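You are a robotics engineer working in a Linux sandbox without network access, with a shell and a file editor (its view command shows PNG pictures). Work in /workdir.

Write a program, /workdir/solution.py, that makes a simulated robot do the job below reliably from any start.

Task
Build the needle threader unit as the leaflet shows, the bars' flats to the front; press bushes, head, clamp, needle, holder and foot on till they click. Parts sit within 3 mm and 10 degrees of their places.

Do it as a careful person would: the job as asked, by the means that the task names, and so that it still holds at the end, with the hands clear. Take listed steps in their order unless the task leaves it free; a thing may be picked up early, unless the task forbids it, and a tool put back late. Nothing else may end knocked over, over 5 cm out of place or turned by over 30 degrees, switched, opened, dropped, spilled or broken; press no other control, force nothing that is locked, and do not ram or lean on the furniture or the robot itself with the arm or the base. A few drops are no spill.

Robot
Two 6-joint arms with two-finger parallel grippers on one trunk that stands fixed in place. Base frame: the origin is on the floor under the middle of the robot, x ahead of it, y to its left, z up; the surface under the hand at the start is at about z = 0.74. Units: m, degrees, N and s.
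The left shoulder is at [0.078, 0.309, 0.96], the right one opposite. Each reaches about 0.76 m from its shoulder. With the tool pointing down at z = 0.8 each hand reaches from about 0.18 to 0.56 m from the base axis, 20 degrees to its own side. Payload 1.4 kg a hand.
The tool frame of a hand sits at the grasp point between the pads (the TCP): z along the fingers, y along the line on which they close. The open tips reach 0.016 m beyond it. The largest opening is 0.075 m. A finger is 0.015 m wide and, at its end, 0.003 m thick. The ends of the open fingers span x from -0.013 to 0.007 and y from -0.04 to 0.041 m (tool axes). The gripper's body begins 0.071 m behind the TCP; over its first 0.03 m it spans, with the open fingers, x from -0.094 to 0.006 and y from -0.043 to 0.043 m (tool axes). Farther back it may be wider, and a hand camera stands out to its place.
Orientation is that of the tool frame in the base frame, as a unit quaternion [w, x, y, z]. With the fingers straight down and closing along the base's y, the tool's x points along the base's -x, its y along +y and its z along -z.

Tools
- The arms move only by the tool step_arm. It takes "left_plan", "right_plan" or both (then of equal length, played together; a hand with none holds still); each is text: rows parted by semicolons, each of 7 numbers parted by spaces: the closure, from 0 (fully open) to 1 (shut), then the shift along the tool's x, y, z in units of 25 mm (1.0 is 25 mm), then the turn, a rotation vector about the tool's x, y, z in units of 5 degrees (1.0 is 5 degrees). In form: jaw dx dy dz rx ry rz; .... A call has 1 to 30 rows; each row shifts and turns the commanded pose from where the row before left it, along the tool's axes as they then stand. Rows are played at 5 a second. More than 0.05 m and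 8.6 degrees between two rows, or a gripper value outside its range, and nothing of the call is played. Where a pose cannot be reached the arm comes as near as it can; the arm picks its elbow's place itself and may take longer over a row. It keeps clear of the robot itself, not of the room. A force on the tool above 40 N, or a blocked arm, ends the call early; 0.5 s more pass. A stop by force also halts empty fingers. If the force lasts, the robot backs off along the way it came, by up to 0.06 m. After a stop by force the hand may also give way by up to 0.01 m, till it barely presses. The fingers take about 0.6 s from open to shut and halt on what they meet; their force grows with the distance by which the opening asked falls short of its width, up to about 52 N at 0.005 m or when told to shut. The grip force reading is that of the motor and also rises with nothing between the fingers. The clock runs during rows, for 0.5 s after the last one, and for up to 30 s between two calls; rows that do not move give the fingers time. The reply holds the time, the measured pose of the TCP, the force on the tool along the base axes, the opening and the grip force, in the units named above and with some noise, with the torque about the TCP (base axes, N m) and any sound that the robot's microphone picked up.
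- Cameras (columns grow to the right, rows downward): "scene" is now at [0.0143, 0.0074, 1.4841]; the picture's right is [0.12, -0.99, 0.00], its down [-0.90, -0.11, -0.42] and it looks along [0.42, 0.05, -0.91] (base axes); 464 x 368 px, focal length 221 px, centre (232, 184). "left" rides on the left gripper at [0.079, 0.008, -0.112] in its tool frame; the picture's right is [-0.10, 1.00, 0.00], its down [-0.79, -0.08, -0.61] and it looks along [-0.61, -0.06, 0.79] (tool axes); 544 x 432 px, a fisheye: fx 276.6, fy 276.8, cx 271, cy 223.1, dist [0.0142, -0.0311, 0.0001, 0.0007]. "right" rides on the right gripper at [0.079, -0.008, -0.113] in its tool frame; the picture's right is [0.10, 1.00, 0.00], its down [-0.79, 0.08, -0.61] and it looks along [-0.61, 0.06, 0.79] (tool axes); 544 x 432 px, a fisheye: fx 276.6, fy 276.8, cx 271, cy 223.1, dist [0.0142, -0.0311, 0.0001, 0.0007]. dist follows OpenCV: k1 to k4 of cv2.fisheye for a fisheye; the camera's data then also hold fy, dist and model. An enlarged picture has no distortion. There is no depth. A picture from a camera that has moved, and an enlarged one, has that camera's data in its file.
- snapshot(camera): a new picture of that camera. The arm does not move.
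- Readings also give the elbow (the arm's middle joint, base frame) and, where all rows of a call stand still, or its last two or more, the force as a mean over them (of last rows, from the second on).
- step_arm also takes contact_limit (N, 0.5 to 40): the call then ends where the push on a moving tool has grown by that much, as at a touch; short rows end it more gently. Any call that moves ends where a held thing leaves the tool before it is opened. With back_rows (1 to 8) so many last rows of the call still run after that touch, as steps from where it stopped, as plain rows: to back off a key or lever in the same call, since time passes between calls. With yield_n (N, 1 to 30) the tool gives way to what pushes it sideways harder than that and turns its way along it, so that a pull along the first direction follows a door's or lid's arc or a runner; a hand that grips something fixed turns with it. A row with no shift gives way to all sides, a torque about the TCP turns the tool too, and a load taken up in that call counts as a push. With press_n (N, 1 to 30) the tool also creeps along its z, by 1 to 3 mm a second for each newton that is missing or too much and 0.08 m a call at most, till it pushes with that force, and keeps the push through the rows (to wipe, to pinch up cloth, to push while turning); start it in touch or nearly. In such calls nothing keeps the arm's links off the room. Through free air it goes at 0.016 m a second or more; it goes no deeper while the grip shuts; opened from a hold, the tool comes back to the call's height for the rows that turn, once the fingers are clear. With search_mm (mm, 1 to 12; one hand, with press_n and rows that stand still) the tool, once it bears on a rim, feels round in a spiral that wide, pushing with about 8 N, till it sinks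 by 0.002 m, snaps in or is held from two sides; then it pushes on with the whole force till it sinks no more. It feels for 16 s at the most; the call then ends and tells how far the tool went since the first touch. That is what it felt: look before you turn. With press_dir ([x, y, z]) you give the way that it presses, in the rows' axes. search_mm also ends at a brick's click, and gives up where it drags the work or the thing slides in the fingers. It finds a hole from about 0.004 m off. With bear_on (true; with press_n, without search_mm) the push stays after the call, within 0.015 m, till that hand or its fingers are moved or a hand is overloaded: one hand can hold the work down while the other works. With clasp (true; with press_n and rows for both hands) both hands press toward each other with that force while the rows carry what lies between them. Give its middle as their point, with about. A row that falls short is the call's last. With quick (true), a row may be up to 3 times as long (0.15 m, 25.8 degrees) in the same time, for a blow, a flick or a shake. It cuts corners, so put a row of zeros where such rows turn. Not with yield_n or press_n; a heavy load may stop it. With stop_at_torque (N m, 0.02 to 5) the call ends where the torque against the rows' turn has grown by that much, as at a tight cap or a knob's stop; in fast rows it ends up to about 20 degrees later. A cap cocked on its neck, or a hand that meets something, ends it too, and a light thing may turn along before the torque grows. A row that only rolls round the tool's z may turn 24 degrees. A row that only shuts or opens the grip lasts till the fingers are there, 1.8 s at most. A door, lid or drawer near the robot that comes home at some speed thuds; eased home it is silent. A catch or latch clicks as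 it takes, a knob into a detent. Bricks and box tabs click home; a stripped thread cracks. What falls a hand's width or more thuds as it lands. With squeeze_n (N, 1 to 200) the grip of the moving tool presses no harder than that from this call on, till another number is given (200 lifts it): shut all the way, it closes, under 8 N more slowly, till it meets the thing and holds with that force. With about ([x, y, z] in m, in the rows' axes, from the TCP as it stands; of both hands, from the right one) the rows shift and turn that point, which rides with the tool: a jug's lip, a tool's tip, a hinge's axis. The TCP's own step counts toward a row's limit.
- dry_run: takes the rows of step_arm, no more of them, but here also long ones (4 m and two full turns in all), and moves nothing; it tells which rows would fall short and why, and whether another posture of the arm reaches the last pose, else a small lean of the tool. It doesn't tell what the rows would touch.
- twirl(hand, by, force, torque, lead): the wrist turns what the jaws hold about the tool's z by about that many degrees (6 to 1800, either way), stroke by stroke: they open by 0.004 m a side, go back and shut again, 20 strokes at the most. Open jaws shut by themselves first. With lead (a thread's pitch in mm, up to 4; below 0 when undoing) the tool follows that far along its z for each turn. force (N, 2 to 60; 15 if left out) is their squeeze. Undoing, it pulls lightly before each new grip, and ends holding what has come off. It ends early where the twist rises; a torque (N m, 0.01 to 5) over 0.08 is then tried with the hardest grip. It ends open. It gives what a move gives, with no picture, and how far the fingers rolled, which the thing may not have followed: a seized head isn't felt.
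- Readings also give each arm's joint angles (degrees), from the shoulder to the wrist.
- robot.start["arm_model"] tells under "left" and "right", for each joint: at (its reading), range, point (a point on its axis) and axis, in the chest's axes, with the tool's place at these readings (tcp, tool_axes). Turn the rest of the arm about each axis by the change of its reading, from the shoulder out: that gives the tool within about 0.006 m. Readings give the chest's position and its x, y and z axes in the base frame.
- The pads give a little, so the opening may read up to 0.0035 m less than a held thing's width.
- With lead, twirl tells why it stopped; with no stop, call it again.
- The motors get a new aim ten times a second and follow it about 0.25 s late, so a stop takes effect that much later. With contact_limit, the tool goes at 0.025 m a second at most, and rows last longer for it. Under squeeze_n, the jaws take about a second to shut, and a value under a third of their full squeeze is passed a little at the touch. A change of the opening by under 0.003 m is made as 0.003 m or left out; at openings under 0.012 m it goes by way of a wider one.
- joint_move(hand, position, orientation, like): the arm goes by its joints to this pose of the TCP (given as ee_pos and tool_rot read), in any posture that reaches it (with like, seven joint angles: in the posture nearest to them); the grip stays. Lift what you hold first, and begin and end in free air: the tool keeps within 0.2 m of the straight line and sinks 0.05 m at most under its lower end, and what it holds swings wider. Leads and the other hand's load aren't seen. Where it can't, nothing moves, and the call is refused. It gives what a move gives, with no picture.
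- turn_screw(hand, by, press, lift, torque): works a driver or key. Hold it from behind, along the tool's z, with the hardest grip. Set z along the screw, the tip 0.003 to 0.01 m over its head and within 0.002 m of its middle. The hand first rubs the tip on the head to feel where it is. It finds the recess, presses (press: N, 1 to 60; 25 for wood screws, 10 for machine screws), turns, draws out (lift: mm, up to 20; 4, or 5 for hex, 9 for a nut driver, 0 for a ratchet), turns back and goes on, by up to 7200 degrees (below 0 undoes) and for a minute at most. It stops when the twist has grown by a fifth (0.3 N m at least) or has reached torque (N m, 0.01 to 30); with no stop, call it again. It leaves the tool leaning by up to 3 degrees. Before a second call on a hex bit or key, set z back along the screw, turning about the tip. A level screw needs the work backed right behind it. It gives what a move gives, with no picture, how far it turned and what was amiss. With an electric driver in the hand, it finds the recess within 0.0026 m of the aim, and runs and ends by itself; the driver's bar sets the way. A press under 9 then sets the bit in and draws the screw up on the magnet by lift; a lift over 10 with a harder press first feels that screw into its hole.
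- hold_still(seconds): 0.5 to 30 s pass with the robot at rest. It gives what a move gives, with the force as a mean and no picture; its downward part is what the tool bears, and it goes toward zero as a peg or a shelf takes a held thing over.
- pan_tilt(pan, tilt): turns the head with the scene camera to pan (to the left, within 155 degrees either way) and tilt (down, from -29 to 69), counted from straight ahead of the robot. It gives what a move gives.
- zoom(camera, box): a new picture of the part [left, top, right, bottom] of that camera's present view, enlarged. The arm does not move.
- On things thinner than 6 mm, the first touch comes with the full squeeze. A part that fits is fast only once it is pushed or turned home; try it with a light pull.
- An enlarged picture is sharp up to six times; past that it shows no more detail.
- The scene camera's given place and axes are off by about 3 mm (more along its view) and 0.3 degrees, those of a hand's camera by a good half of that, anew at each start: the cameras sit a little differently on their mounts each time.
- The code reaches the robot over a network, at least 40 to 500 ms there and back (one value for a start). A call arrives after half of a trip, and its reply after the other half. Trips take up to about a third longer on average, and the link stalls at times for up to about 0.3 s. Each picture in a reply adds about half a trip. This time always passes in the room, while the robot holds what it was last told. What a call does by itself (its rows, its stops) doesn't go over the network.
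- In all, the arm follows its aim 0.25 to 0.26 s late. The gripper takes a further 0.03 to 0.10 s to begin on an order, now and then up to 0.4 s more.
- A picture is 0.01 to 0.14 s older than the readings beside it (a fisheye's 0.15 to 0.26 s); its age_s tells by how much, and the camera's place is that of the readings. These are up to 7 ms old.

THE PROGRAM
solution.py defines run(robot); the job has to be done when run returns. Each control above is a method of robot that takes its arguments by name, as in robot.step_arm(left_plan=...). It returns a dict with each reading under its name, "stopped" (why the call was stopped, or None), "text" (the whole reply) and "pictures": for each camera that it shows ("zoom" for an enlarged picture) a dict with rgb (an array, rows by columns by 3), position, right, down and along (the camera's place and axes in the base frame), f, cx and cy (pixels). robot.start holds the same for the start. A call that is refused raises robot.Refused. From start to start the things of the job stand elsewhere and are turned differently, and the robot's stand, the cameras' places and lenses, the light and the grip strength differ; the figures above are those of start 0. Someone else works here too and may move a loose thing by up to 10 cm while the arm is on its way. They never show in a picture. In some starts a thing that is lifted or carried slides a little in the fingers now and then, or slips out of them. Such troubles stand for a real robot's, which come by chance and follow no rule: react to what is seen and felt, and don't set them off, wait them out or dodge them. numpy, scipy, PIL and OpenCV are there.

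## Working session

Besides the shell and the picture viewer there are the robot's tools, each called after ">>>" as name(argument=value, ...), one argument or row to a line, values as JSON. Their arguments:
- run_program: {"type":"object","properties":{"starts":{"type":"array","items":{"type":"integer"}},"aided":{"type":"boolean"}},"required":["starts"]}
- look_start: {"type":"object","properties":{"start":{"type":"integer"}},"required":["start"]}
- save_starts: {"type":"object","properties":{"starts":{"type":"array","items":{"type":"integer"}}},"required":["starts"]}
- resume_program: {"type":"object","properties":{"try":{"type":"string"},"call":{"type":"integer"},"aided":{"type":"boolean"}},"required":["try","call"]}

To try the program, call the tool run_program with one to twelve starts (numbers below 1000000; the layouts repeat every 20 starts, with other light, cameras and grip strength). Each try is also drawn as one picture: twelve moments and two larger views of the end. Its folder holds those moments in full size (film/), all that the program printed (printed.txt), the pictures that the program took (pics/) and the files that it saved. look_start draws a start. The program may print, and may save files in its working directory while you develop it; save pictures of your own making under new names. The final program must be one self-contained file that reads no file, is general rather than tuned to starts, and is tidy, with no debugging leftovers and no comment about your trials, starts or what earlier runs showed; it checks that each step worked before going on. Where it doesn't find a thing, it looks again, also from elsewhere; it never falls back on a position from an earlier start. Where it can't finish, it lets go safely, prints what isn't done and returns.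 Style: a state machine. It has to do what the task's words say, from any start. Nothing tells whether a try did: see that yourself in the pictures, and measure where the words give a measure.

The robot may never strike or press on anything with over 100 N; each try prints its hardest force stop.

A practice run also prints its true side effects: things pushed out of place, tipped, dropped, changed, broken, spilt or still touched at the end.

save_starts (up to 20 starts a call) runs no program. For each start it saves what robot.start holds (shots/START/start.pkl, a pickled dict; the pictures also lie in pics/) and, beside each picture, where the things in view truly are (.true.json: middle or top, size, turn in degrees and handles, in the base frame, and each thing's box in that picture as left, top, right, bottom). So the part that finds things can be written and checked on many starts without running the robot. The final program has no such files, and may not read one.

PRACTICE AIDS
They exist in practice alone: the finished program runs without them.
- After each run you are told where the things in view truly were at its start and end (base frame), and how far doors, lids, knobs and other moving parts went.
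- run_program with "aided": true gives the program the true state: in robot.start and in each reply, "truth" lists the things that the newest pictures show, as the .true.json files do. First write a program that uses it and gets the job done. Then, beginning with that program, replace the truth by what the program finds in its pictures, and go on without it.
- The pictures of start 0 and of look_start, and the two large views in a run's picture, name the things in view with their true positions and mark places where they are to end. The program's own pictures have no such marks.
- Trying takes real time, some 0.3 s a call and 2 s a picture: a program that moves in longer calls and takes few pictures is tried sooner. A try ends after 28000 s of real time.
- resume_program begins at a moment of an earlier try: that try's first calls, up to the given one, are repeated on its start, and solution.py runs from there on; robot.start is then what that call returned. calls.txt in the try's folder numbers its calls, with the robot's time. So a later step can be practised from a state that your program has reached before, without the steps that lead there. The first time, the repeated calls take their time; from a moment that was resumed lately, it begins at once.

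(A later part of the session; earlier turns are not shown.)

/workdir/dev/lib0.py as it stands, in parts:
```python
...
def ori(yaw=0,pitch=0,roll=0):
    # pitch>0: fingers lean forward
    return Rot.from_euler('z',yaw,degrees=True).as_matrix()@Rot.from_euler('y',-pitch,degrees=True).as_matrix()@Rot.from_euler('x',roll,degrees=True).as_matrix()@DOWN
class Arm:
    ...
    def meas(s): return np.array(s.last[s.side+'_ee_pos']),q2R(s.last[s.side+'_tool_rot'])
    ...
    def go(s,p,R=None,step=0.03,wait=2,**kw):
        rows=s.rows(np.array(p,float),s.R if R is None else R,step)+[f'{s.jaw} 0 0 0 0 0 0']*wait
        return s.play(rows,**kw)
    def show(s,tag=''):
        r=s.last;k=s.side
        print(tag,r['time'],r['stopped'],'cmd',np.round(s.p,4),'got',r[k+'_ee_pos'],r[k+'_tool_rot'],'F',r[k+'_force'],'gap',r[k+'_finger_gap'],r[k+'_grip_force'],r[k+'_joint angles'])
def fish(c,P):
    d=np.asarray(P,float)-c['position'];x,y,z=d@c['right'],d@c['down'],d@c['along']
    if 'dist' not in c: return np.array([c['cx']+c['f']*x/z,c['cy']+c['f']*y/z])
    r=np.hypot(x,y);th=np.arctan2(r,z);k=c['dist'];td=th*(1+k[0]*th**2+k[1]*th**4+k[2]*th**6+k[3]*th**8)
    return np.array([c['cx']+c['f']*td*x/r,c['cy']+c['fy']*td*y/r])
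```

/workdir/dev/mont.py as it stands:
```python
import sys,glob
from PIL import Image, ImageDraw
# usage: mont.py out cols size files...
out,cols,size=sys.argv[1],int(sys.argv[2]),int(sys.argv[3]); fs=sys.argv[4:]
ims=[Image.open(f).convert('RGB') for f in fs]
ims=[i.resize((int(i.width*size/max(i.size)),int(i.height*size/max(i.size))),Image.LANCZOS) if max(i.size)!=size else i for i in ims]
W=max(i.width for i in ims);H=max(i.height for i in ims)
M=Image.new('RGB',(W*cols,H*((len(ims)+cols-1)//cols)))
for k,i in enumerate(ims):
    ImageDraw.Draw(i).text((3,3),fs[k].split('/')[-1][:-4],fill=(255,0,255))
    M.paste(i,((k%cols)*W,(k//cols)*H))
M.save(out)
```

```bash
cd /workdir; d=$(ls -d runs/*/ | tail -1); ls $d/pics/*.png | xargs -n1 basename | tr '\n' ' '; fs=($(ls $d/pics/*.png | tail -n +4)); python3 dev/mont.py /tmp/m1.png 4 480 ${fs[@]:0:8};  python3 dev/mont.py /tmp/m2.png 4 480 ${fs[@]:8:12}
```

```text
000_left.png 000_right.png 000_scene.png 004_right.png 005_zoom.png 007_zoom.png 008_zoom.png 009_zoom.png 010_zoom.png 011_zoom.png 014_right.png 015_zoom.png 016_zoom.png 017_zoom.png 018_zoom.png 019_zoom.png 020_zoom.png 022_zoom.png 023_zoom.png 024_zoom.png 025_zoom.png 031_right.png 032_zoom.png 033_zoom.png 034_zoom.png 042_left.png 043_zoom.png 044_zoom.png 045_zoom.png 046_zoom.png 047_zoom.png 050_left.png 051_zoom.png 052_zoom.png 053_zoom.png 054_zoom.png 055_zoom.png 056_zoom.png 058_zoom.png 059_zoom.png 
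```

View /tmp/m1.png

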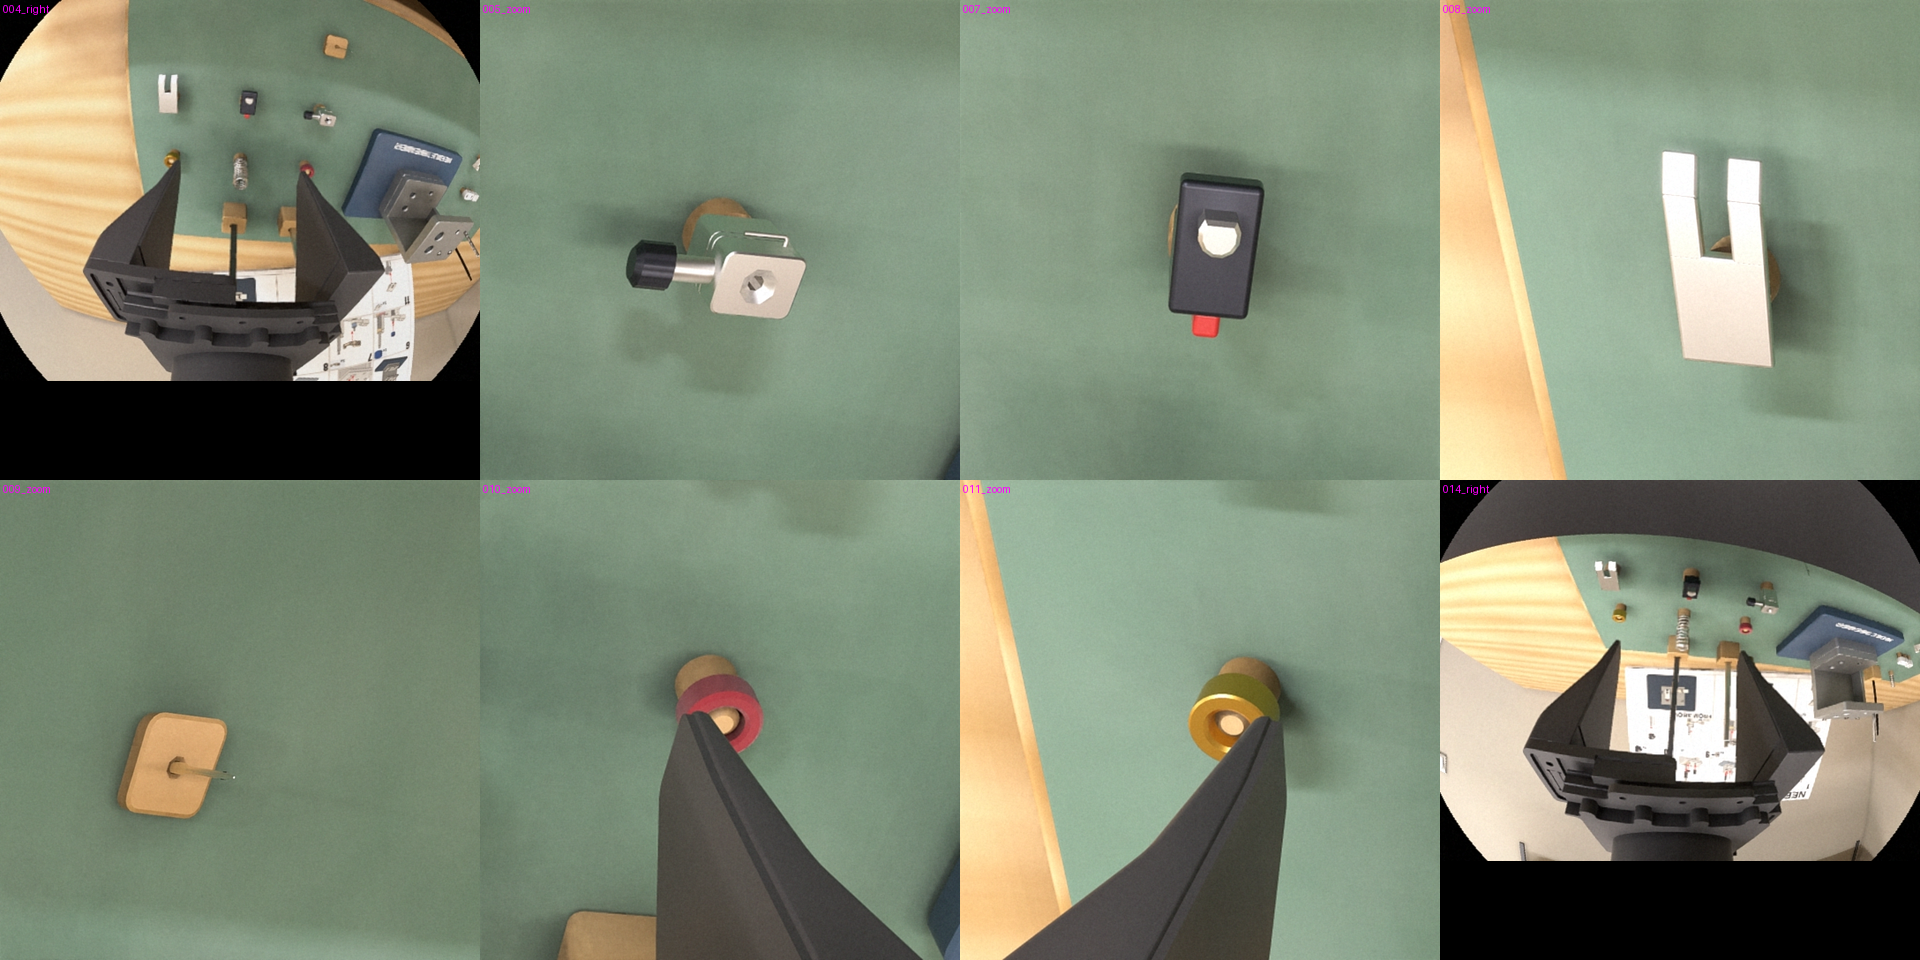

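View /tmp/m2.png

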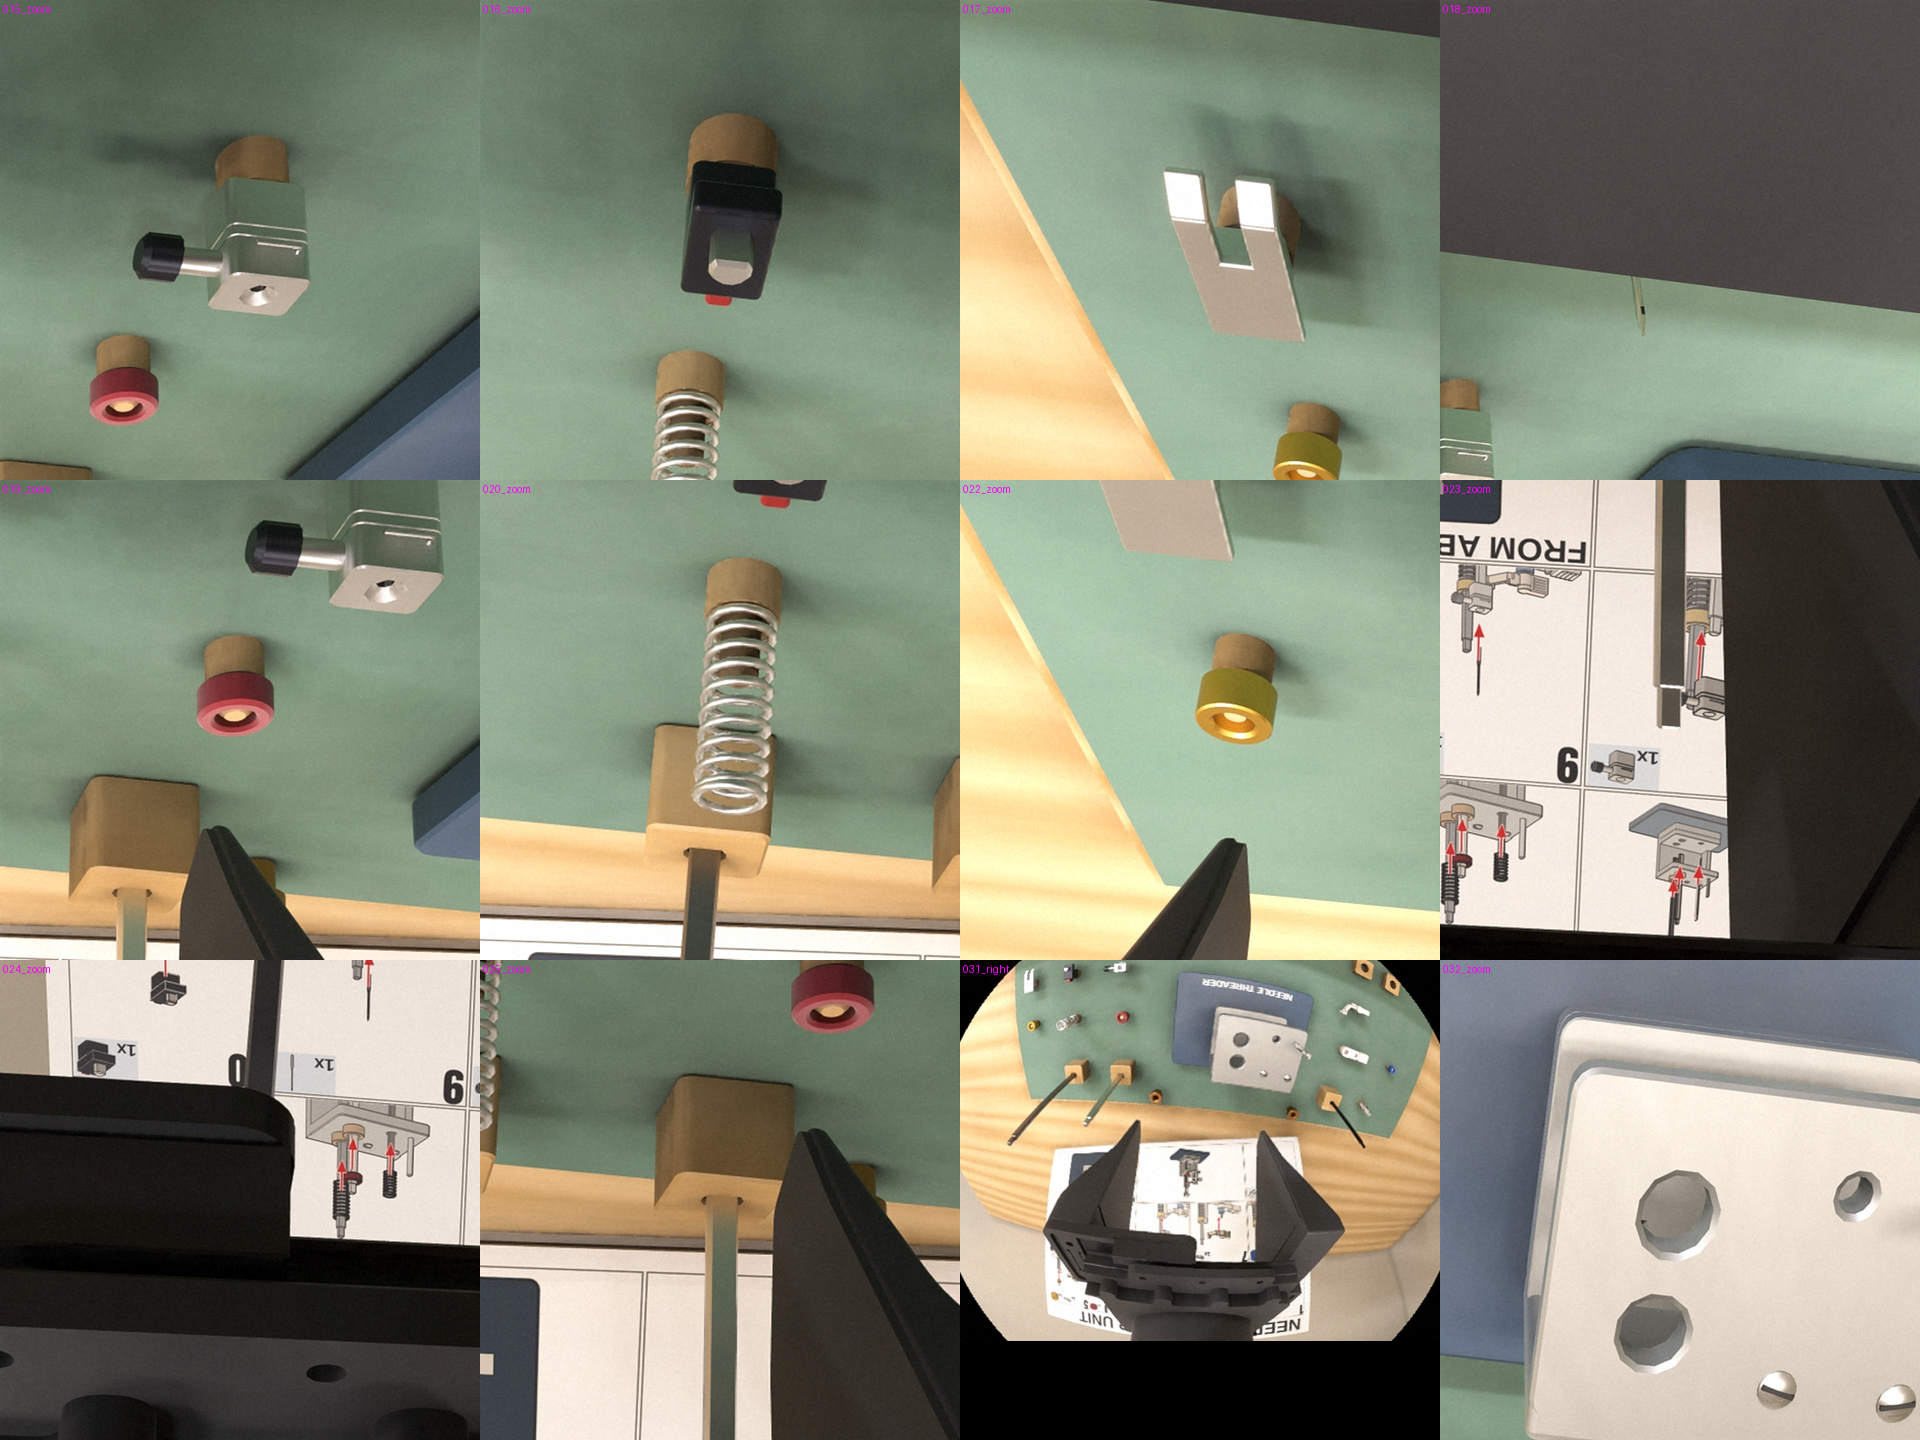

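```bash
cd /workdir; d=runs/007_start0; fs=($(ls $d/pics/*.png | tail -n +4)); python3 dev/mont.py /tmp/m1.png 4 480 ${fs[@]:20:2} ${fs[@]:23:4} ${fs[@]:28:6}; python3 dev/mont.py /tmp/m2.png 3 544 ${fs[@]:34:4}
```

```text
(no output)
```

View /tmp/m1.png

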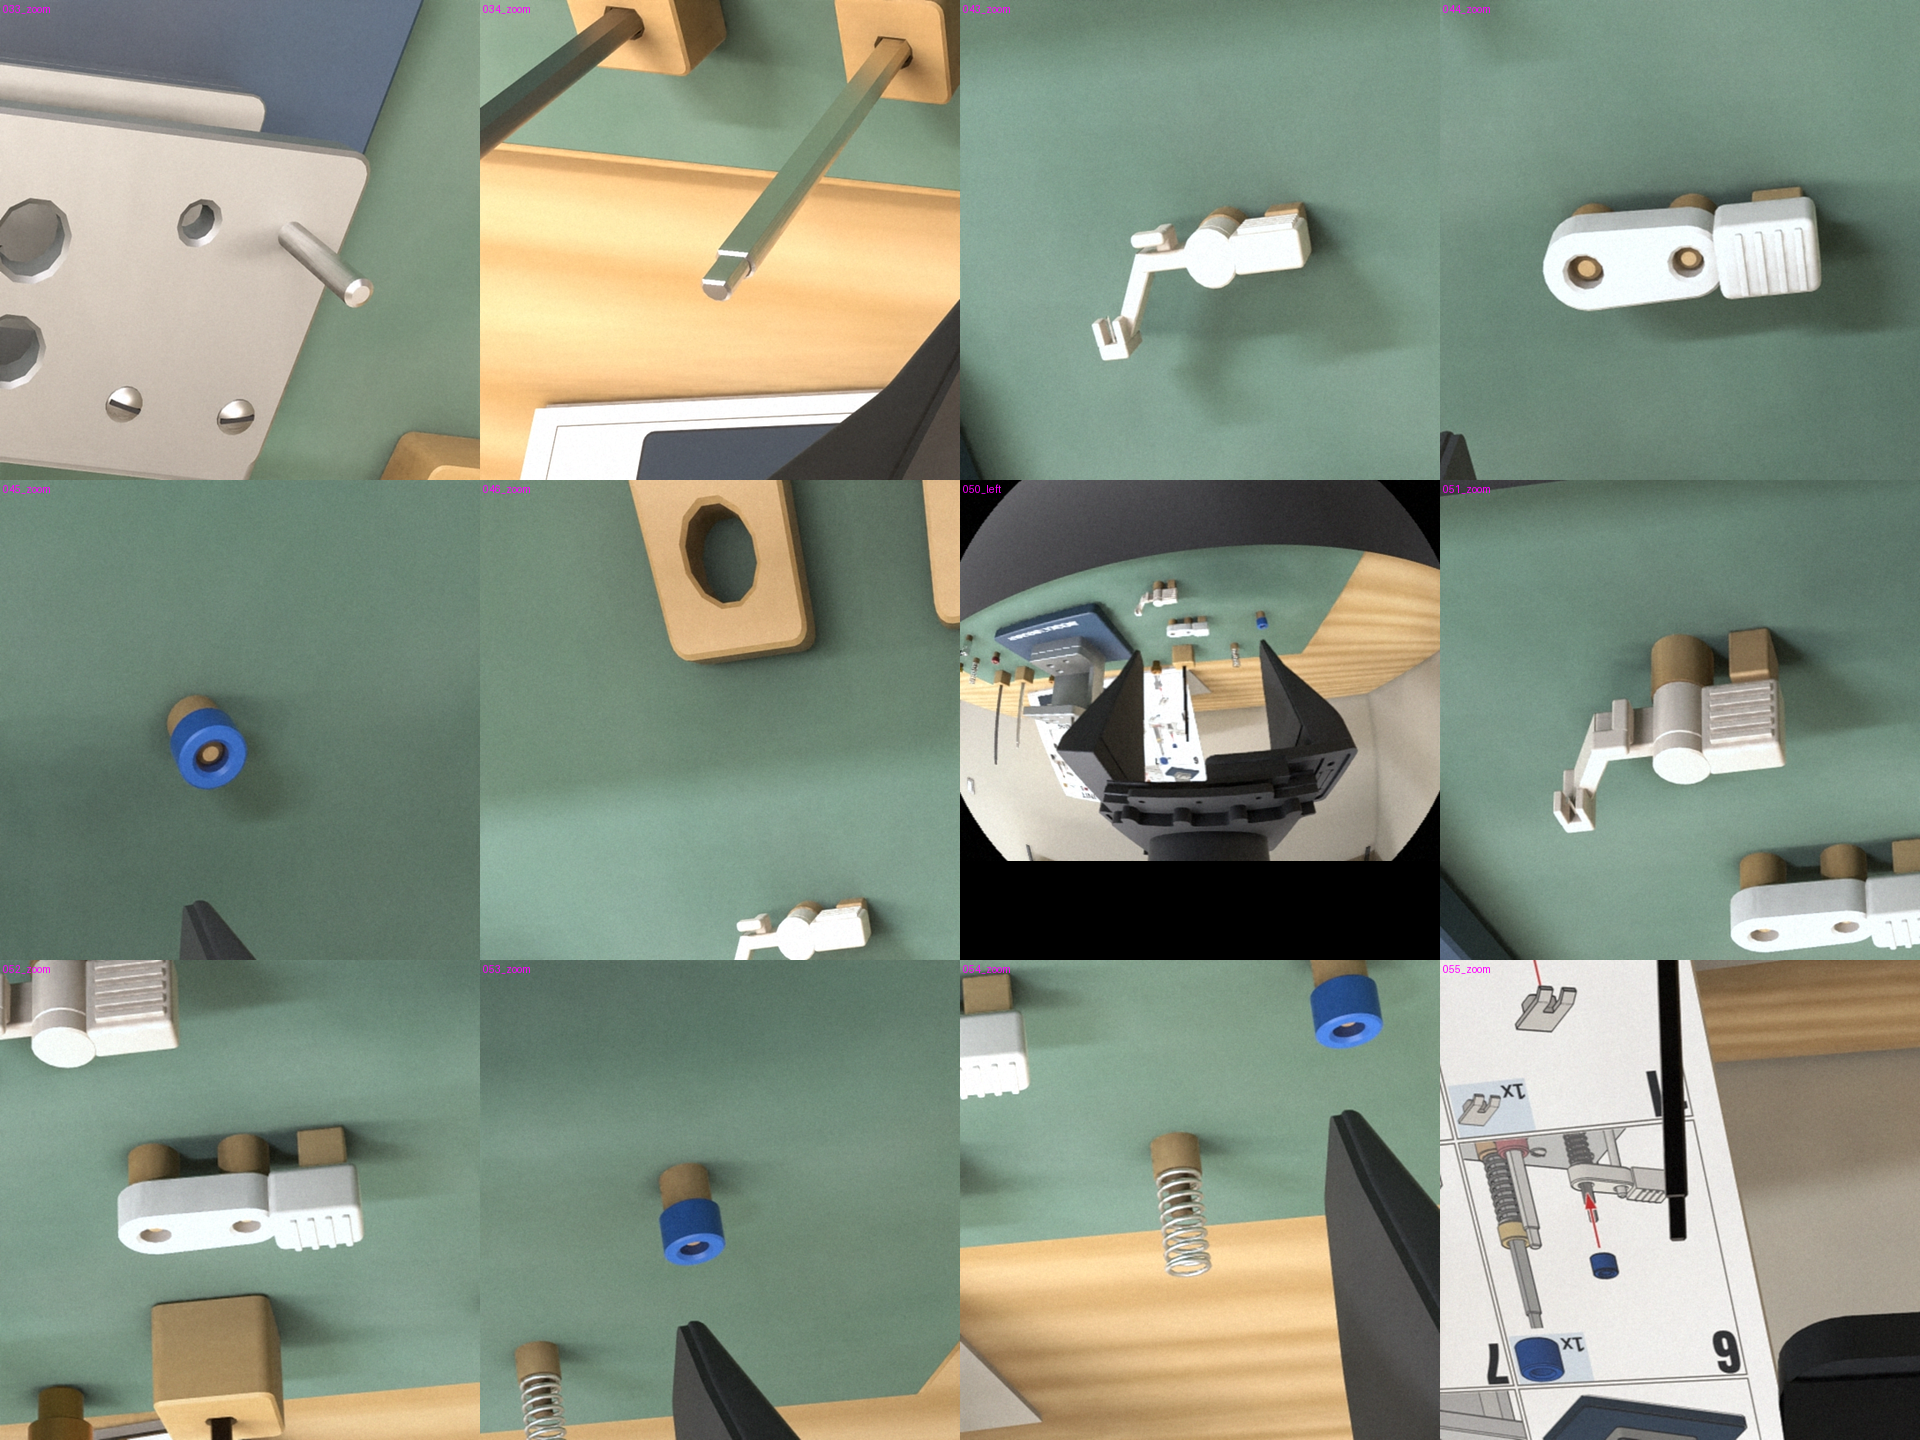

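View /tmp/m2.png

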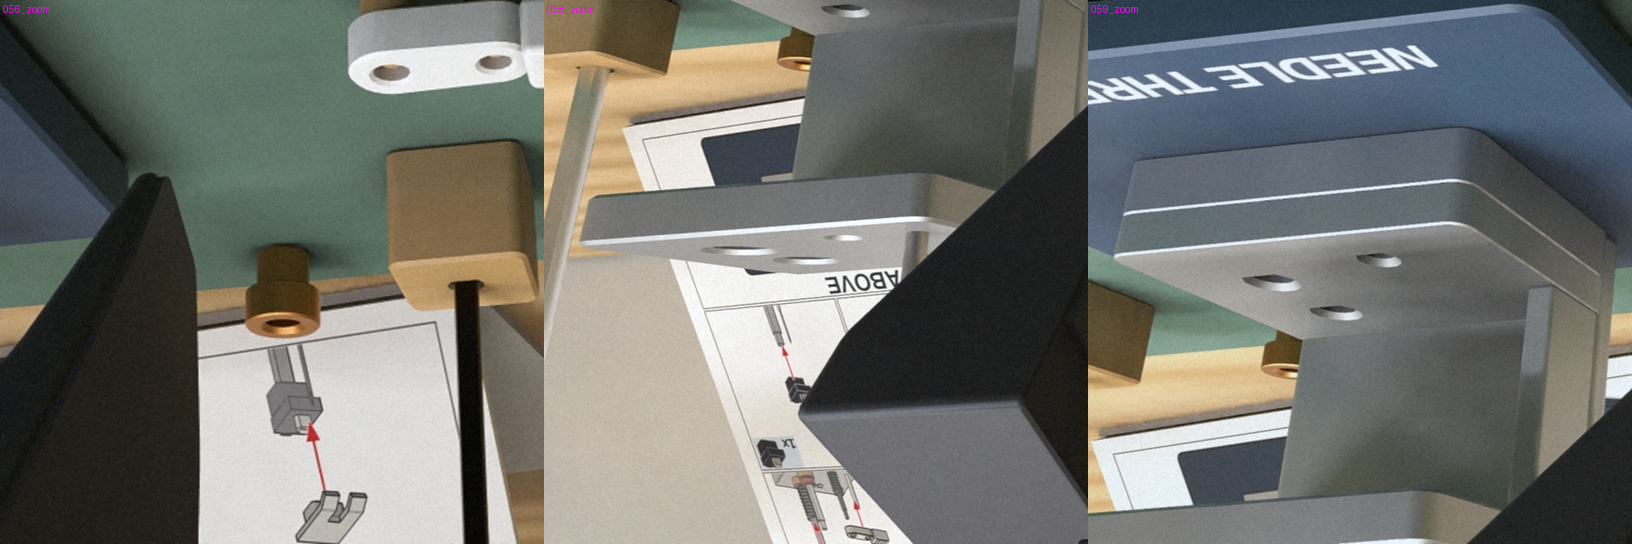

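```bash
cd /workdir; cat > dev/kin0.py <<'E'
import numpy as np,pickle
from scipy.spatial.transform import Rotation as Rot
class Kin:
    def __init__(s,start,side):
        m=start['arm_model'][side]; idx=[0,1,3,4,5,6]
        C=np.array(start['chest axes']).T; c=np.array(start['chest position'])
        s.q0=np.radians(np.array(m['at'])[idx]); s.lim=np.radians(np.array(m['range'])[idx])
        s.P=np.array(m['point'])[idx]@C.T+c; s.A=np.array(m['axis'])[idx]@C.T; s.A/=np.linalg.norm(s.A,axis=1)[:,None]
        s.p0=C@np.array(m['tcp'])+c; s.R0=Rot.from_matrix(C@np.array(m['tool_axes']).T).as_matrix()
    def fk(s,q):
        R=np.eye(3);t=np.zeros(3);P=[];A=[]
        Rs=Rot.from_rotvec(s.A*(q-s.q0)[:,None]).as_matrix()
        for i in range(6):
            P.append(R@s.P[i]+t);A.append(R@s.A[i])
            t=t+R@(s.P[i]-Rs[i]@s.P[i]);R=R@Rs[i]
        p=R@s.p0+t;P=np.array(P);A=np.array(A)
        J=np.vstack([np.cross(A,p-P).T,A.T])
        return p,R@s.R0,J,P
    def ik(s,p,R,q):
        q=q.copy()
        for i in range(60):
            p1,R1,J,_=s.fk(q)
            e=np.r_[p-p1,0.2*Rot.from_matrix(R@R1.T).as_rotvec()]
            if np.linalg.norm(e)<1e-6:break
            J=J*np.r_[1,1,1,.2,.2,.2][:,None]
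            d=np.linalg.solve(J.T@J+1e-5*np.eye(6),J.T@e); d*=min(1,0.4/np.abs(d).max())
            q=np.clip(q+d,s.lim[:,0],s.lim[:,1])
        return q,np.linalg.norm(e)
E
cat > /tmp/t.py <<'E'
import sys; sys.path.insert(0,'/workdir/dev')
from kin0 import *; from lib0 import *
np.set_printoptions(precision=4,suppress=True,linewidth=160)
s=pickle.load(open('shots/0/start.pkl','rb'))
K=Kin(s,'right')
for q,p in (([18.4, 15.9,117.6, 46.2, 89.1, 18.5],[0.3117, -0.1989, 0.8482]),([32.8, -17.5, 156.2, 12.5, 106.8, 27.4],[0.2679, -0.2005, 0.8393]),([35.3, 44.7,52.3, 82.3, 90.9, 35.2],[0.3923, -0.0366, 0.936])):
    print(K.fk(np.radians(q))[0]-p)
for i in (0,1,2,3):
  s=pickle.load(open(f'shots/{i}/start.pkl','rb'))
  for side in ('left','right'):
    K=Kin(s,side); p,R,J,P=K.fk(np.radians([0,0,90,0,90,0])); print(side,p,Rot.from_matrix(R).as_quat(),P[:,[0,2]].ravel(),P[:,1])
print(J[3:].T)
E
python3 /tmp/t.py
```

```text
[0.0003 0.0002 0.0004]
[-0.0002  0.0001 -0.0002]
[ 0.0001 -0.0002  0.0003]
left [0.5651 0.3002 1.2401] [-0.0001  0.7071  0.0002  0.7071] [0.06   0.9192 0.0799 0.9601 0.08   1.2241 0.3249 1.284  0.3989 1.3236 0.4342 1.2841] [0.3    0.3    0.3    0.3001 0.3002 0.3002]
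right [ 0.5655 -0.2998  1.2402] [-0.0001  0.7071  0.0001  0.7071] [0.0602 0.9192 0.0802 0.9601 0.0802 1.2241 0.3252 1.2841 0.3992 1.3236 0.4345 1.2841] [-0.3    -0.3    -0.3    -0.2998 -0.2999 -0.2998]
left [0.5652 0.3    1.2401] [-0.      0.7071  0.      0.7071] [0.0599 0.9192 0.0799 0.9601 0.0799 1.2241 0.3249 1.2841 0.399  1.3236 0.4342 1.2841] [0.3    0.2999 0.3    0.2999 0.3001 0.3   ]
right [ 0.5653 -0.3001  1.2401] [0.     0.7071 0.     0.7071] [0.0599 0.9192 0.0799 0.9601 0.0799 1.2241 0.3249 1.2841 0.399  1.3236 0.4343 1.2841] [-0.3 -0.3 -0.3 -0.3 -0.3 -0.3]
left [0.5652 0.3    1.2401] [ 0.      0.707  -0.      0.7072] [0.06   0.9191 0.08   0.96   0.08   1.224  0.325  1.284  0.3989 1.3235 0.4343 1.2841] [0.3 0.3 0.3 0.3 0.3 0.3]
right [ 0.5653 -0.3     1.2401] [-0.      0.7071  0.      0.7071] [0.06   0.9191 0.08   0.96   0.08   1.224  0.325  1.284  0.399  1.3235 0.4343 1.284 ] [-0.3    -0.3    -0.3    -0.2999 -0.3    -0.3   ]
left [0.5651 0.3    1.2402] [ 0.      0.7071 -0.0001  0.7071] [0.0598 0.9192 0.0798 0.9601 0.0798 1.224  0.3248 1.2841 0.3987 1.3237 0.434  1.2841] [0.3    0.3    0.3    0.2999 0.3    0.2999]
right [ 0.565 -0.3    1.24 ] [-0.0001  0.7071  0.      0.7071] [0.0598 0.9192 0.0798 0.9601 0.0798 1.2241 0.3248 1.284  0.3988 1.3236 0.434  1.284 ] [-0.3    -0.2999 -0.3    -0.3    -0.3    -0.3   ]
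[[ 0.      0.      1.    ]
 [-0.0001  1.      0.    ]
 [-0.0001  1.     -0.    ]
 [-0.0001  1.     -0.    ]
 [-0.0001 -0.     -1.    ]
 [ 1.      0.0001 -0.    ]]
```

```bash
cd /workdir; cat > dev/kin1.py <<'E'
import numpy as np
from scipy.spatial.transform import Rotation as Rot
def rx(a): c,s=np.cos(a),np.sin(a); return np.array([[1,0,0],[0,c,-s],[0,s,c]])
def ry(a): c,s=np.cos(a),np.sin(a); return np.array([[c,0,s],[0,1,0],[-s,0,c]])
def rz(a): c,s=np.cos(a),np.sin(a); return np.array([[c,-s,0],[s,c,0],[0,0,1]])
LIM=np.radians([[-148,173],[-88,118],[2,175],[-88,88],[2,178],[-118,118]])
def ik(side,p,R):
    # plain angles: yaw, shoulder, elbow, wrist pitch, wrist yaw, roll (right-arm signs, last two centred)
    W=p-0.1663*R[:,2]-0.044*R[:,0]-np.array([0.06,0.3*side,0.96])
    a=np.arctan2(W[1],W[0]); M=rz(-a)@R@ry(-np.pi/2)
    # M=Ry(f) Rz(g) Rx(h)
    g=np.arcsin(M[1,0]); f=np.arctan2(-M[2,0],M[0,0]); h=np.arctan2(-M[1,2],M[1,1])
    r=np.hypot(W[0],W[1])-0.02-0.074*np.cos(f); z=W[2]+0.074*np.sin(f)
    L1,L2=0.264,np.hypot(0.245,0.06); d=np.hypot(r,z)
    c=(d*d-L1*L1-L2*L2)/(2*L1*L2)
    if abs(c)>1: return None
    e=np.arccos(c); sh=np.arctan2(r,z)-np.arctan2(L2*np.sin(e),L1+L2*np.cos(e)); el=e+np.arctan2(0.06,0.245)
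    return np.array([a,sh,el,f-(sh+el-np.pi/2),np.pi/2-g,h])
def ok(side,p,R,m=np.radians(4)):
    q=ik(side,np.array(p),R)
    return q is not None and (q>LIM[:,0]+m).all() and (q<LIM[:,1]-m).all() and q[2]>np.radians(38)
E
cat > /tmp/t.py <<'E'
import sys; sys.path.insert(0,'/workdir/dev')
from kin0 import *; from lib0 import *; import kin1
np.set_printoptions(precision=1,suppress=True,linewidth=160)
s=pickle.load(open('shots/0/start.pkl','rb'))
for side,sg in (('right',-1),('left',1)):
  K=Kin(s,side)
  for q in ([32.8, -17.5, 156.2, 12.5, 106.8, 27.4],):
    p,R,_,_=K.fk(np.radians(q)); print(np.degrees(kin1.ik(sg,p,R)))
parts={'shaft':((70,135,105),(-15,15,215)),'nbar':((70,-135,115),(-10,-20,235)),'pbar':((70,-200,125),(10,-20,245)),'oil':((0,-135,12),(-10,-20,165)),'pspr':((0,-200,38),(10,-20,225)),'pcol':((0,-265,12),(10,-20,200)),
'rspr':((70,200,26),(-15,15,170)),'lever':((0,150,12),(-15,20,155)),'scol':((0,225,12),(-15,15,155)),'head':((-60,135,14),(-15,15,160)),'clamp':((-60,-135,18),(-10,-20,175)),'needle':((-120,-135,28),(-10,-20,200)),'holder':((-60,-200,16),(10,-20,205)),'foot':((-60,-265,14),(10,-20,215))}
for F in ((0.35,-0.045),(0.35,0.155),(0.5,0.005),(0.5,0.155),(0.5,-0.045)):
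    print(F)
    for n,(a,b) in parts.items():
        out=''
        for sg in (-1,1):
          for yaw in (0,-sg*90):
            good=[]
            for th in range(-10,75,5):
                R=ori(yaw,th); O=np.array([*F,0.753])
                pts=[O+np.array(a)/1000,O+np.array(a)/1000+[0,0,0.04],O+np.array(b)/1000,O+np.array(b)/1000-[0,0,0.04]]
                if all(kin1.ok(sg,p,R) for p in pts): good.append(th)
            out+=f"  {'R' if sg<0 else 'L'}{yaw:4d}: "+(f'{min(good):3d}..{max(good):3d}' if good else '   --   ')
        print(f'  {n:7s}',out)
E
python3 /tmp/t.py
```

```text
[ 32.8 -17.5 156.2  12.5 106.8  27.4]
[-32.8 -17.6 156.2  12.6  73.2 -27.4]
(0.35, -0.045)
  shaft     R   0:  25.. 70  R  90:  25.. 70  L   0:  10.. 70  L -90:  10.. 70
  nbar      R   0:   5.. 70  R  90:   5.. 70  L   0:  55.. 70  L -90:  45.. 70
  pbar      R   0:  10.. 70  R  90:  10.. 60  L   0:    --     L -90:  60.. 70
  oil       R   0: -10.. 60  R  90: -10.. 70  L   0:  35.. 70  L -90:  25.. 70
  pspr      R   0:   5.. 55  R  90:   5.. 55  L   0:  70.. 70  L -90:  40.. 70
  pcol      R   0:   0.. 50  R  90:  -5.. 40  L   0:    --     L -90:  55.. 70
  rspr      R   0:  40.. 70  R  90:  35.. 70  L   0:   0.. 70  L -90:   0.. 70
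  lever     R   0:   5.. 70  R  90:   5.. 70  L   0:  -5.. 70  L -90:   0.. 70
  scol      R   0:  35.. 70  R  90:  25.. 70  L   0:  -5.. 60  L -90:   0.. 70
  head      R   0: -10.. 70  R  90:  -5.. 70  L   0:   0.. 70  L -90:   0.. 70
  clamp     R   0: -10.. 50  R  90: -10.. 70  L   0:  20.. 70  L -90:  15.. 70
  needle    R   0:  -5.. 40  R  90:  -5.. 70  L   0:  10.. 70  L -90:  10.. 70
  holder    R   0:   0.. 40  R  90:  -5.. 55  L   0:  70.. 70  L -90:  30.. 70
  foot      R   0:   0.. 35  R  90:   0.. 35  L   0:    --     L -90:  45.. 70
(0.35, 0.155)
  shaft     R   0:    --     R  90:  70.. 70  L   0:  -5.. 70  L -90: -10.. 50
  nbar      R   0:  40.. 70  R  90:  30.. 70  L   0:   5.. 70  L -90:   5.. 70
  pbar      R   0:  45.. 70  R  90:  35.. 70  L   0:  20.. 70  L -90:  20.. 70
  oil       R   0:  30.. 70  R  90:  20.. 70  L   0: -10.. 70  L -90: -10.. 70
  pspr      R   0:  45.. 70  R  90:  35.. 70  L   0:   0.. 70  L -90:  -5.. 70
  pcol      R   0:  40.. 70  R  90:  30.. 70  L   0:   5.. 70  L -90:  10.. 70
  rspr      R   0:    --     R  90:    --     L   0: -10.. 65  L -90: -10.. 35
  lever     R   0:    --     R  90:  55.. 70  L   0: -10.. 50  L -90: -10.. 40
  scol      R   0:    --     R  90:    --     L   0: -10.. 60  L -90: -10.. 25
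  head      R   0:    --     R  90:  40.. 70  L   0: -10.. 35  L -90: -10.. 40
  clamp     R   0:  30.. 70  R  90:  25.. 70  L   0: -10.. 70  L -90: -10.. 70
  needle    R   0:  35.. 70  R  90:  25.. 70  L   0: -10.. 70  L -90: -10.. 70
  holder    R   0:  40.. 70  R  90:  30.. 70  L   0:  -5.. 70  L -90: -10.. 70
  foot      R   0:  40.. 70  R  90:  30.. 70  L   0:  -5.. 70  L -90:   0.. 70
(0.5, 0.005)
  shaft     R   0:  70.. 70  R  90:    --     L   0:  25.. 70  L -90:  55.. 70
  nbar      R   0:  30.. 70  R  90:  60.. 70  L   0:  65.. 70  L -90:    --   
  pbar      R   0:  35.. 70  R  90:    --     L   0:    --     L -90:    --   
  oil       R   0:  20.. 70  R  90:  25.. 70  L   0:  45.. 70  L -90:  45.. 70
  pspr      R   0:  35.. 70  R  90:  45.. 70  L   0:  70.. 70  L -90:  60.. 70
  pcol      R   0:  30.. 70  R  90:  40.. 60  L   0:    --     L -90:    --   
  rspr      R   0:    --     R  90:    --     L   0:  20.. 70  L -90:  25.. 65
  lever     R   0:  55.. 70  R  90:  50.. 70  L   0:  20.. 70  L -90:  20.. 70
  scol      R   0:    --     R  90:    --     L   0:  20.. 70  L -90:  20.. 65
  head      R   0:  35.. 70  R  90:  35.. 70  L   0:  20.. 70  L -90:  25.. 70
  clamp     R   0:  25.. 70  R  90:  30.. 70  L   0:  35.. 70  L -90:  35.. 70
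  needle    R   0:  25.. 70  R  90:  35.. 70  L   0:  30.. 70  L -90:  40.. 70
  holder    R   0:  30.. 65  R  90:  40.. 70  L   0:  55.. 70  L -90:  45.. 70
  foot      R   0:  35.. 65  R  90:  45.. 60  L   0:    --     L -90:  60.. 70
(0.5, 0.155)
  shaft     R   0:    --     R  90:    --     L   0:  15.. 70  L -90:    --   
  nbar      R   0:  60.. 70  R  90:  65.. 70  L   0:  35.. 70  L -90:  60.. 70
  pbar      R   0:  65.. 70  R  90:  70.. 70  L   0:  50.. 70  L -90:  65.. 70
  oil       R   0:  55.. 70  R  90:  55.. 70  L   0:  15.. 70  L -90:  15.. 70
  pspr      R   0:  65.. 70  R  90:  65.. 70  L   0:  25.. 70  L -90:  35.. 70
  pcol      R   0:  60.. 70  R  90:  60.. 70  L   0:  40.. 70  L -90:  45.. 70
  rspr      R   0:    --     R  90:    --     L   0:  15.. 70  L -90:  -5.. 10
  lever     R   0:    --     R  90:    --     L   0:   5.. 70  L -90: -10.. 50
  scol      R   0:    --     R  90:    --     L   0:   5.. 70  L -90: -10.. 35
  head      R   0:    --     R  90:    --     L   0:   5.. 65  L -90:  -5.. 50
  clamp     R   0:  55.. 70  R  90:  55.. 70  L   0:  10.. 70  L -90:   5.. 70
  needle    R   0:  60.. 70  R  90:  55.. 70  L   0:  10.. 70  L -90:  15.. 70
  holder    R   0:  60.. 70  R  90:  65.. 70  L   0:  15.. 70  L -90:  25.. 70
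  foot      R   0:  65.. 70  R  90:  65.. 70  L   0:  30.. 70  L -90:  30.. 70
(0.5, -0.045)
  shaft     R   0:  55.. 70  R  90:  70.. 70  L   0:  35.. 70  L -90:  55.. 70
  nbar      R   0:  25.. 70  R  90:    --     L   0:    --     L -90:    --   
  pbar      R   0:  30.. 70  R  90:    --     L   0:    --     L -90:    --   
  oil       R   0:  15.. 70  R  90:  15.. 70  L   0:  65.. 70  L -90:  60.. 70
  pspr      R   0:  25.. 70  R  90:  40.. 65  L   0:    --     L -90:    --   
  pcol      R   0:  25.. 70  R  90:  35.. 50  L   0:    --     L -90:    --   
  rspr      R   0:  70.. 70  R  90:    --     L   0:  30.. 70  L -90:  35.. 70
  lever     R   0:  40.. 70  R  90:  40.. 70  L   0:  25.. 70  L -90:  30.. 70
  scol      R   0:  65.. 70  R  90:  60.. 70  L   0:  30.. 70  L -90:  30.. 70
  head      R   0:  20.. 70  R  90:  20.. 70  L   0:  30.. 70  L -90:  35.. 70
  clamp     R   0:  15.. 70  R  90:  20.. 70  L   0:  50.. 70  L -90:  45.. 70
  needle    R   0:  20.. 65  R  90:  25.. 70  L   0:  40.. 70  L -90:  45.. 70
  holder    R   0:  25.. 65  R  90:  35.. 60  L   0:    --     L -90:  55.. 70
  foot      R   0:  25.. 65  R  90:  40.. 45  L   0:    --     L -90:    --   
```

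```bash
cd /workdir; cat > solution.py <<'E'
import sys; sys.path.insert(0,'/workdir/dev')
from lib0 import *
def run(robot):
    R=Arm(robot,'right'); L=Arm(robot,'left')
    log=[]
    def look(cam,pts,w=90,snap=True):
        st=robot.hold_still(seconds=0.7)
        r=robot.snapshot(camera=cam); c=r['pictures'][cam]; log.append(('snap',cam,c,st))
        for P,w in pts:
            H,W=c['rgb'].shape[:2]
            u=fish(c,P); x=int(np.clip(u[0]-w/2,0,W-w)); y=int(np.clip(u[1]-w/2,0,H-w))
            r=robot.zoom(camera=cam,box=[x,y,x+w,y+w]); log.append(('zoom',cam,r['pictures']['zoom'],st))
    R.go([0.42,-0.08,1.0],ori(0,40)); R.show()
    L.go([0.33,0.2,1.05],ori(-90,40)); L.go([0.39,0.06,1.04],ori(-90,65)); L.show()
    p,Rm=R.meas()
    look('left',[(p,90),(p-0.04*Rm[:,2],160),(p-0.1*Rm[:,2]+0.03*Rm[:,0],260)])
    look('scene',[(p,78),(p-0.08*Rm[:,2],130)])
    look('right',[(p,200)])
    R.jaw=0.85; R.go(R.p,wait=5); R.show()
    look('right',[(p,90)])
    R.jaw=1.0; R.go(R.p,wait=5); R.show()
    look('right',[(p,90),(p,200)])
    look('left',[(p,90)])
    R.go([0.42,-0.08,1.0],ori(90,50)); R.show(); p,Rm=R.meas()
    look('left',[(p,90),(p-0.04*Rm[:,2],200)])
    look('scene',[(p,78),(p-0.08*Rm[:,2],130)])
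    pickle.dump(log,open('log.pkl','wb'))
E
```

```text
(no output)
```

>>> run_program(
  starts=[0],
)

```text
start 0: the program ran to its end; ended at 30 s after 36 calls; force stops 0; side effects: none; picture: runs/008_start0/film.png
truly, at the start (base frame, m): threader shaft middle [0.42, 0.14, 0.812], turned -90.0 degrees; needle bar middle [0.421, -0.13, 0.818], turned -90.0 degrees; presser bar middle [0.421, -0.195, 0.835], turned -90.0 degrees; oil ring middle [0.35, -0.13, 0.764], turned -90.0 degrees; presser spring middle [0.35, -0.195, 0.778], turned -90.0 degrees; presser collar middle [0.35, -0.26, 0.765], turned -90.0 degrees; return spring middle [0.42, 0.205, 0.772], turned -90.0 degrees; threader lever middle [0.35, 0.155, 0.766], turned -90.0 degrees; stop collar middle [0.35, 0.23, 0.765], turned -90.0 degrees; bronze bush middle [0.452, -0.088, 0.761], turned 123.0 degrees; bronze bush middle [0.453, 0.095, 0.761], turned -6.0 degrees; threader head middle [0.294, 0.136, 0.767], turned -90.0 degrees; needle clamp middle [0.29, -0.136, 0.77], turned -90.0 degrees; foot holder middle [0.288, -0.195, 0.771], turned -90.0 degrees; zigzag foot middle [0.285, -0.26, 0.765], turned -90.0 degrees; head frame middle [0.35, 0.005, 0.818], turned -90.0 degrees
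truly, at the end (base frame, m): threader shaft middle [0.42, 0.14, 0.812], turned -90.0 degrees; needle bar middle [0.421, -0.13, 0.818], turned -90.0 degrees; presser bar middle [0.421, -0.195, 0.835], turned -90.0 degrees; oil ring middle [0.35, -0.13, 0.764], turned -90.0 degrees; presser spring middle [0.35, -0.195, 0.778], turned -90.0 degrees; presser collar middle [0.35, -0.26, 0.765], turned -90.0 degrees; threader lever middle [0.35, 0.155, 0.766], turned -90.0 degrees; bronze bush middle [0.452, -0.088, 0.761], turned 123.0 degrees; bronze bush middle [0.453, 0.095, 0.761], turned -6.0 degrees; threader head middle [0.294, 0.136, 0.767], turned -90.0 degrees; needle clamp middle [0.29, -0.136, 0.77], turned -90.0 degrees; machine needle middle [0.23, -0.13, 0.772], turned -90.0 degrees; foot holder middle [0.288, -0.195, 0.771], turned -90.0 degrees; zigzag foot middle [0.285, -0.26, 0.765], turned -90.0 degrees; head frame middle [0.35, 0.005, 0.818], turned -90.0 degrees; threader leaflet middle [0.637, -0.061, 0.873], turned -79.0 degrees
 2.2 None cmd [ 0.42 -0.08  1.  ] got [0.4168, -0.0816, 1.0106] [0.34, 0.002, 0.94, 0.011] F [0.2, -0.7, 1.1] gap 0.075 0.1 [37.1, 9.4, 0.0, 92.7, 43.9, 111.7, 30.6]
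 8.4 None cmd [0.39 0.06 1.04] got [0.3909, 0.0635, 1.0473] [0.387, 0.601, 0.597, -0.364] F [0.0, 1.8, 2.0] gap 0.075 0.0 [18.0, 6.3, 0.0, 97.9, 41.2, 32.0, -52.8]
 15.8 None cmd [ 0.42 -0.08  1.  ] got [0.4162, -0.0815, 1.0087] [0.338, 0.001, 0.941, 0.009] F [0.8, -1.1, 0.5] gap 0.011 0.1 [37.2, 9.5, 0.0, 92.9, 43.8, 111.8, 30.6]
 19.4 None cmd [ 0.42 -0.08  1.  ] got [0.417, -0.0814, 1.0086] [0.34, 0.001, 0.941, 0.009] F [-0.1, 0.2, 1.0] gap 0.0 39.5 [37.2, 9.5, 0.0, 93.0, 43.5, 112.0, 30.6]
 26.5 None cmd [ 0.42 -0.08  1.  ] got [0.4182, -0.0805, 0.9999] [0.298, -0.642, 0.644, 0.289] F [-2.4, 0.5, -1.8] gap 0.0 39.5 [19.0, 16.9, 0.0, 87.2, 54.3, 44.8, -61.6]
```

```bash
cd /workdir; d=$(ls -d runs/*/ | tail -1); fs=($(ls $d/pics/*zoom.png)); python3 dev/mont.py /tmp/m1.png 4 480 ${fs[@]:0:14}
```

```text
(no output)
```

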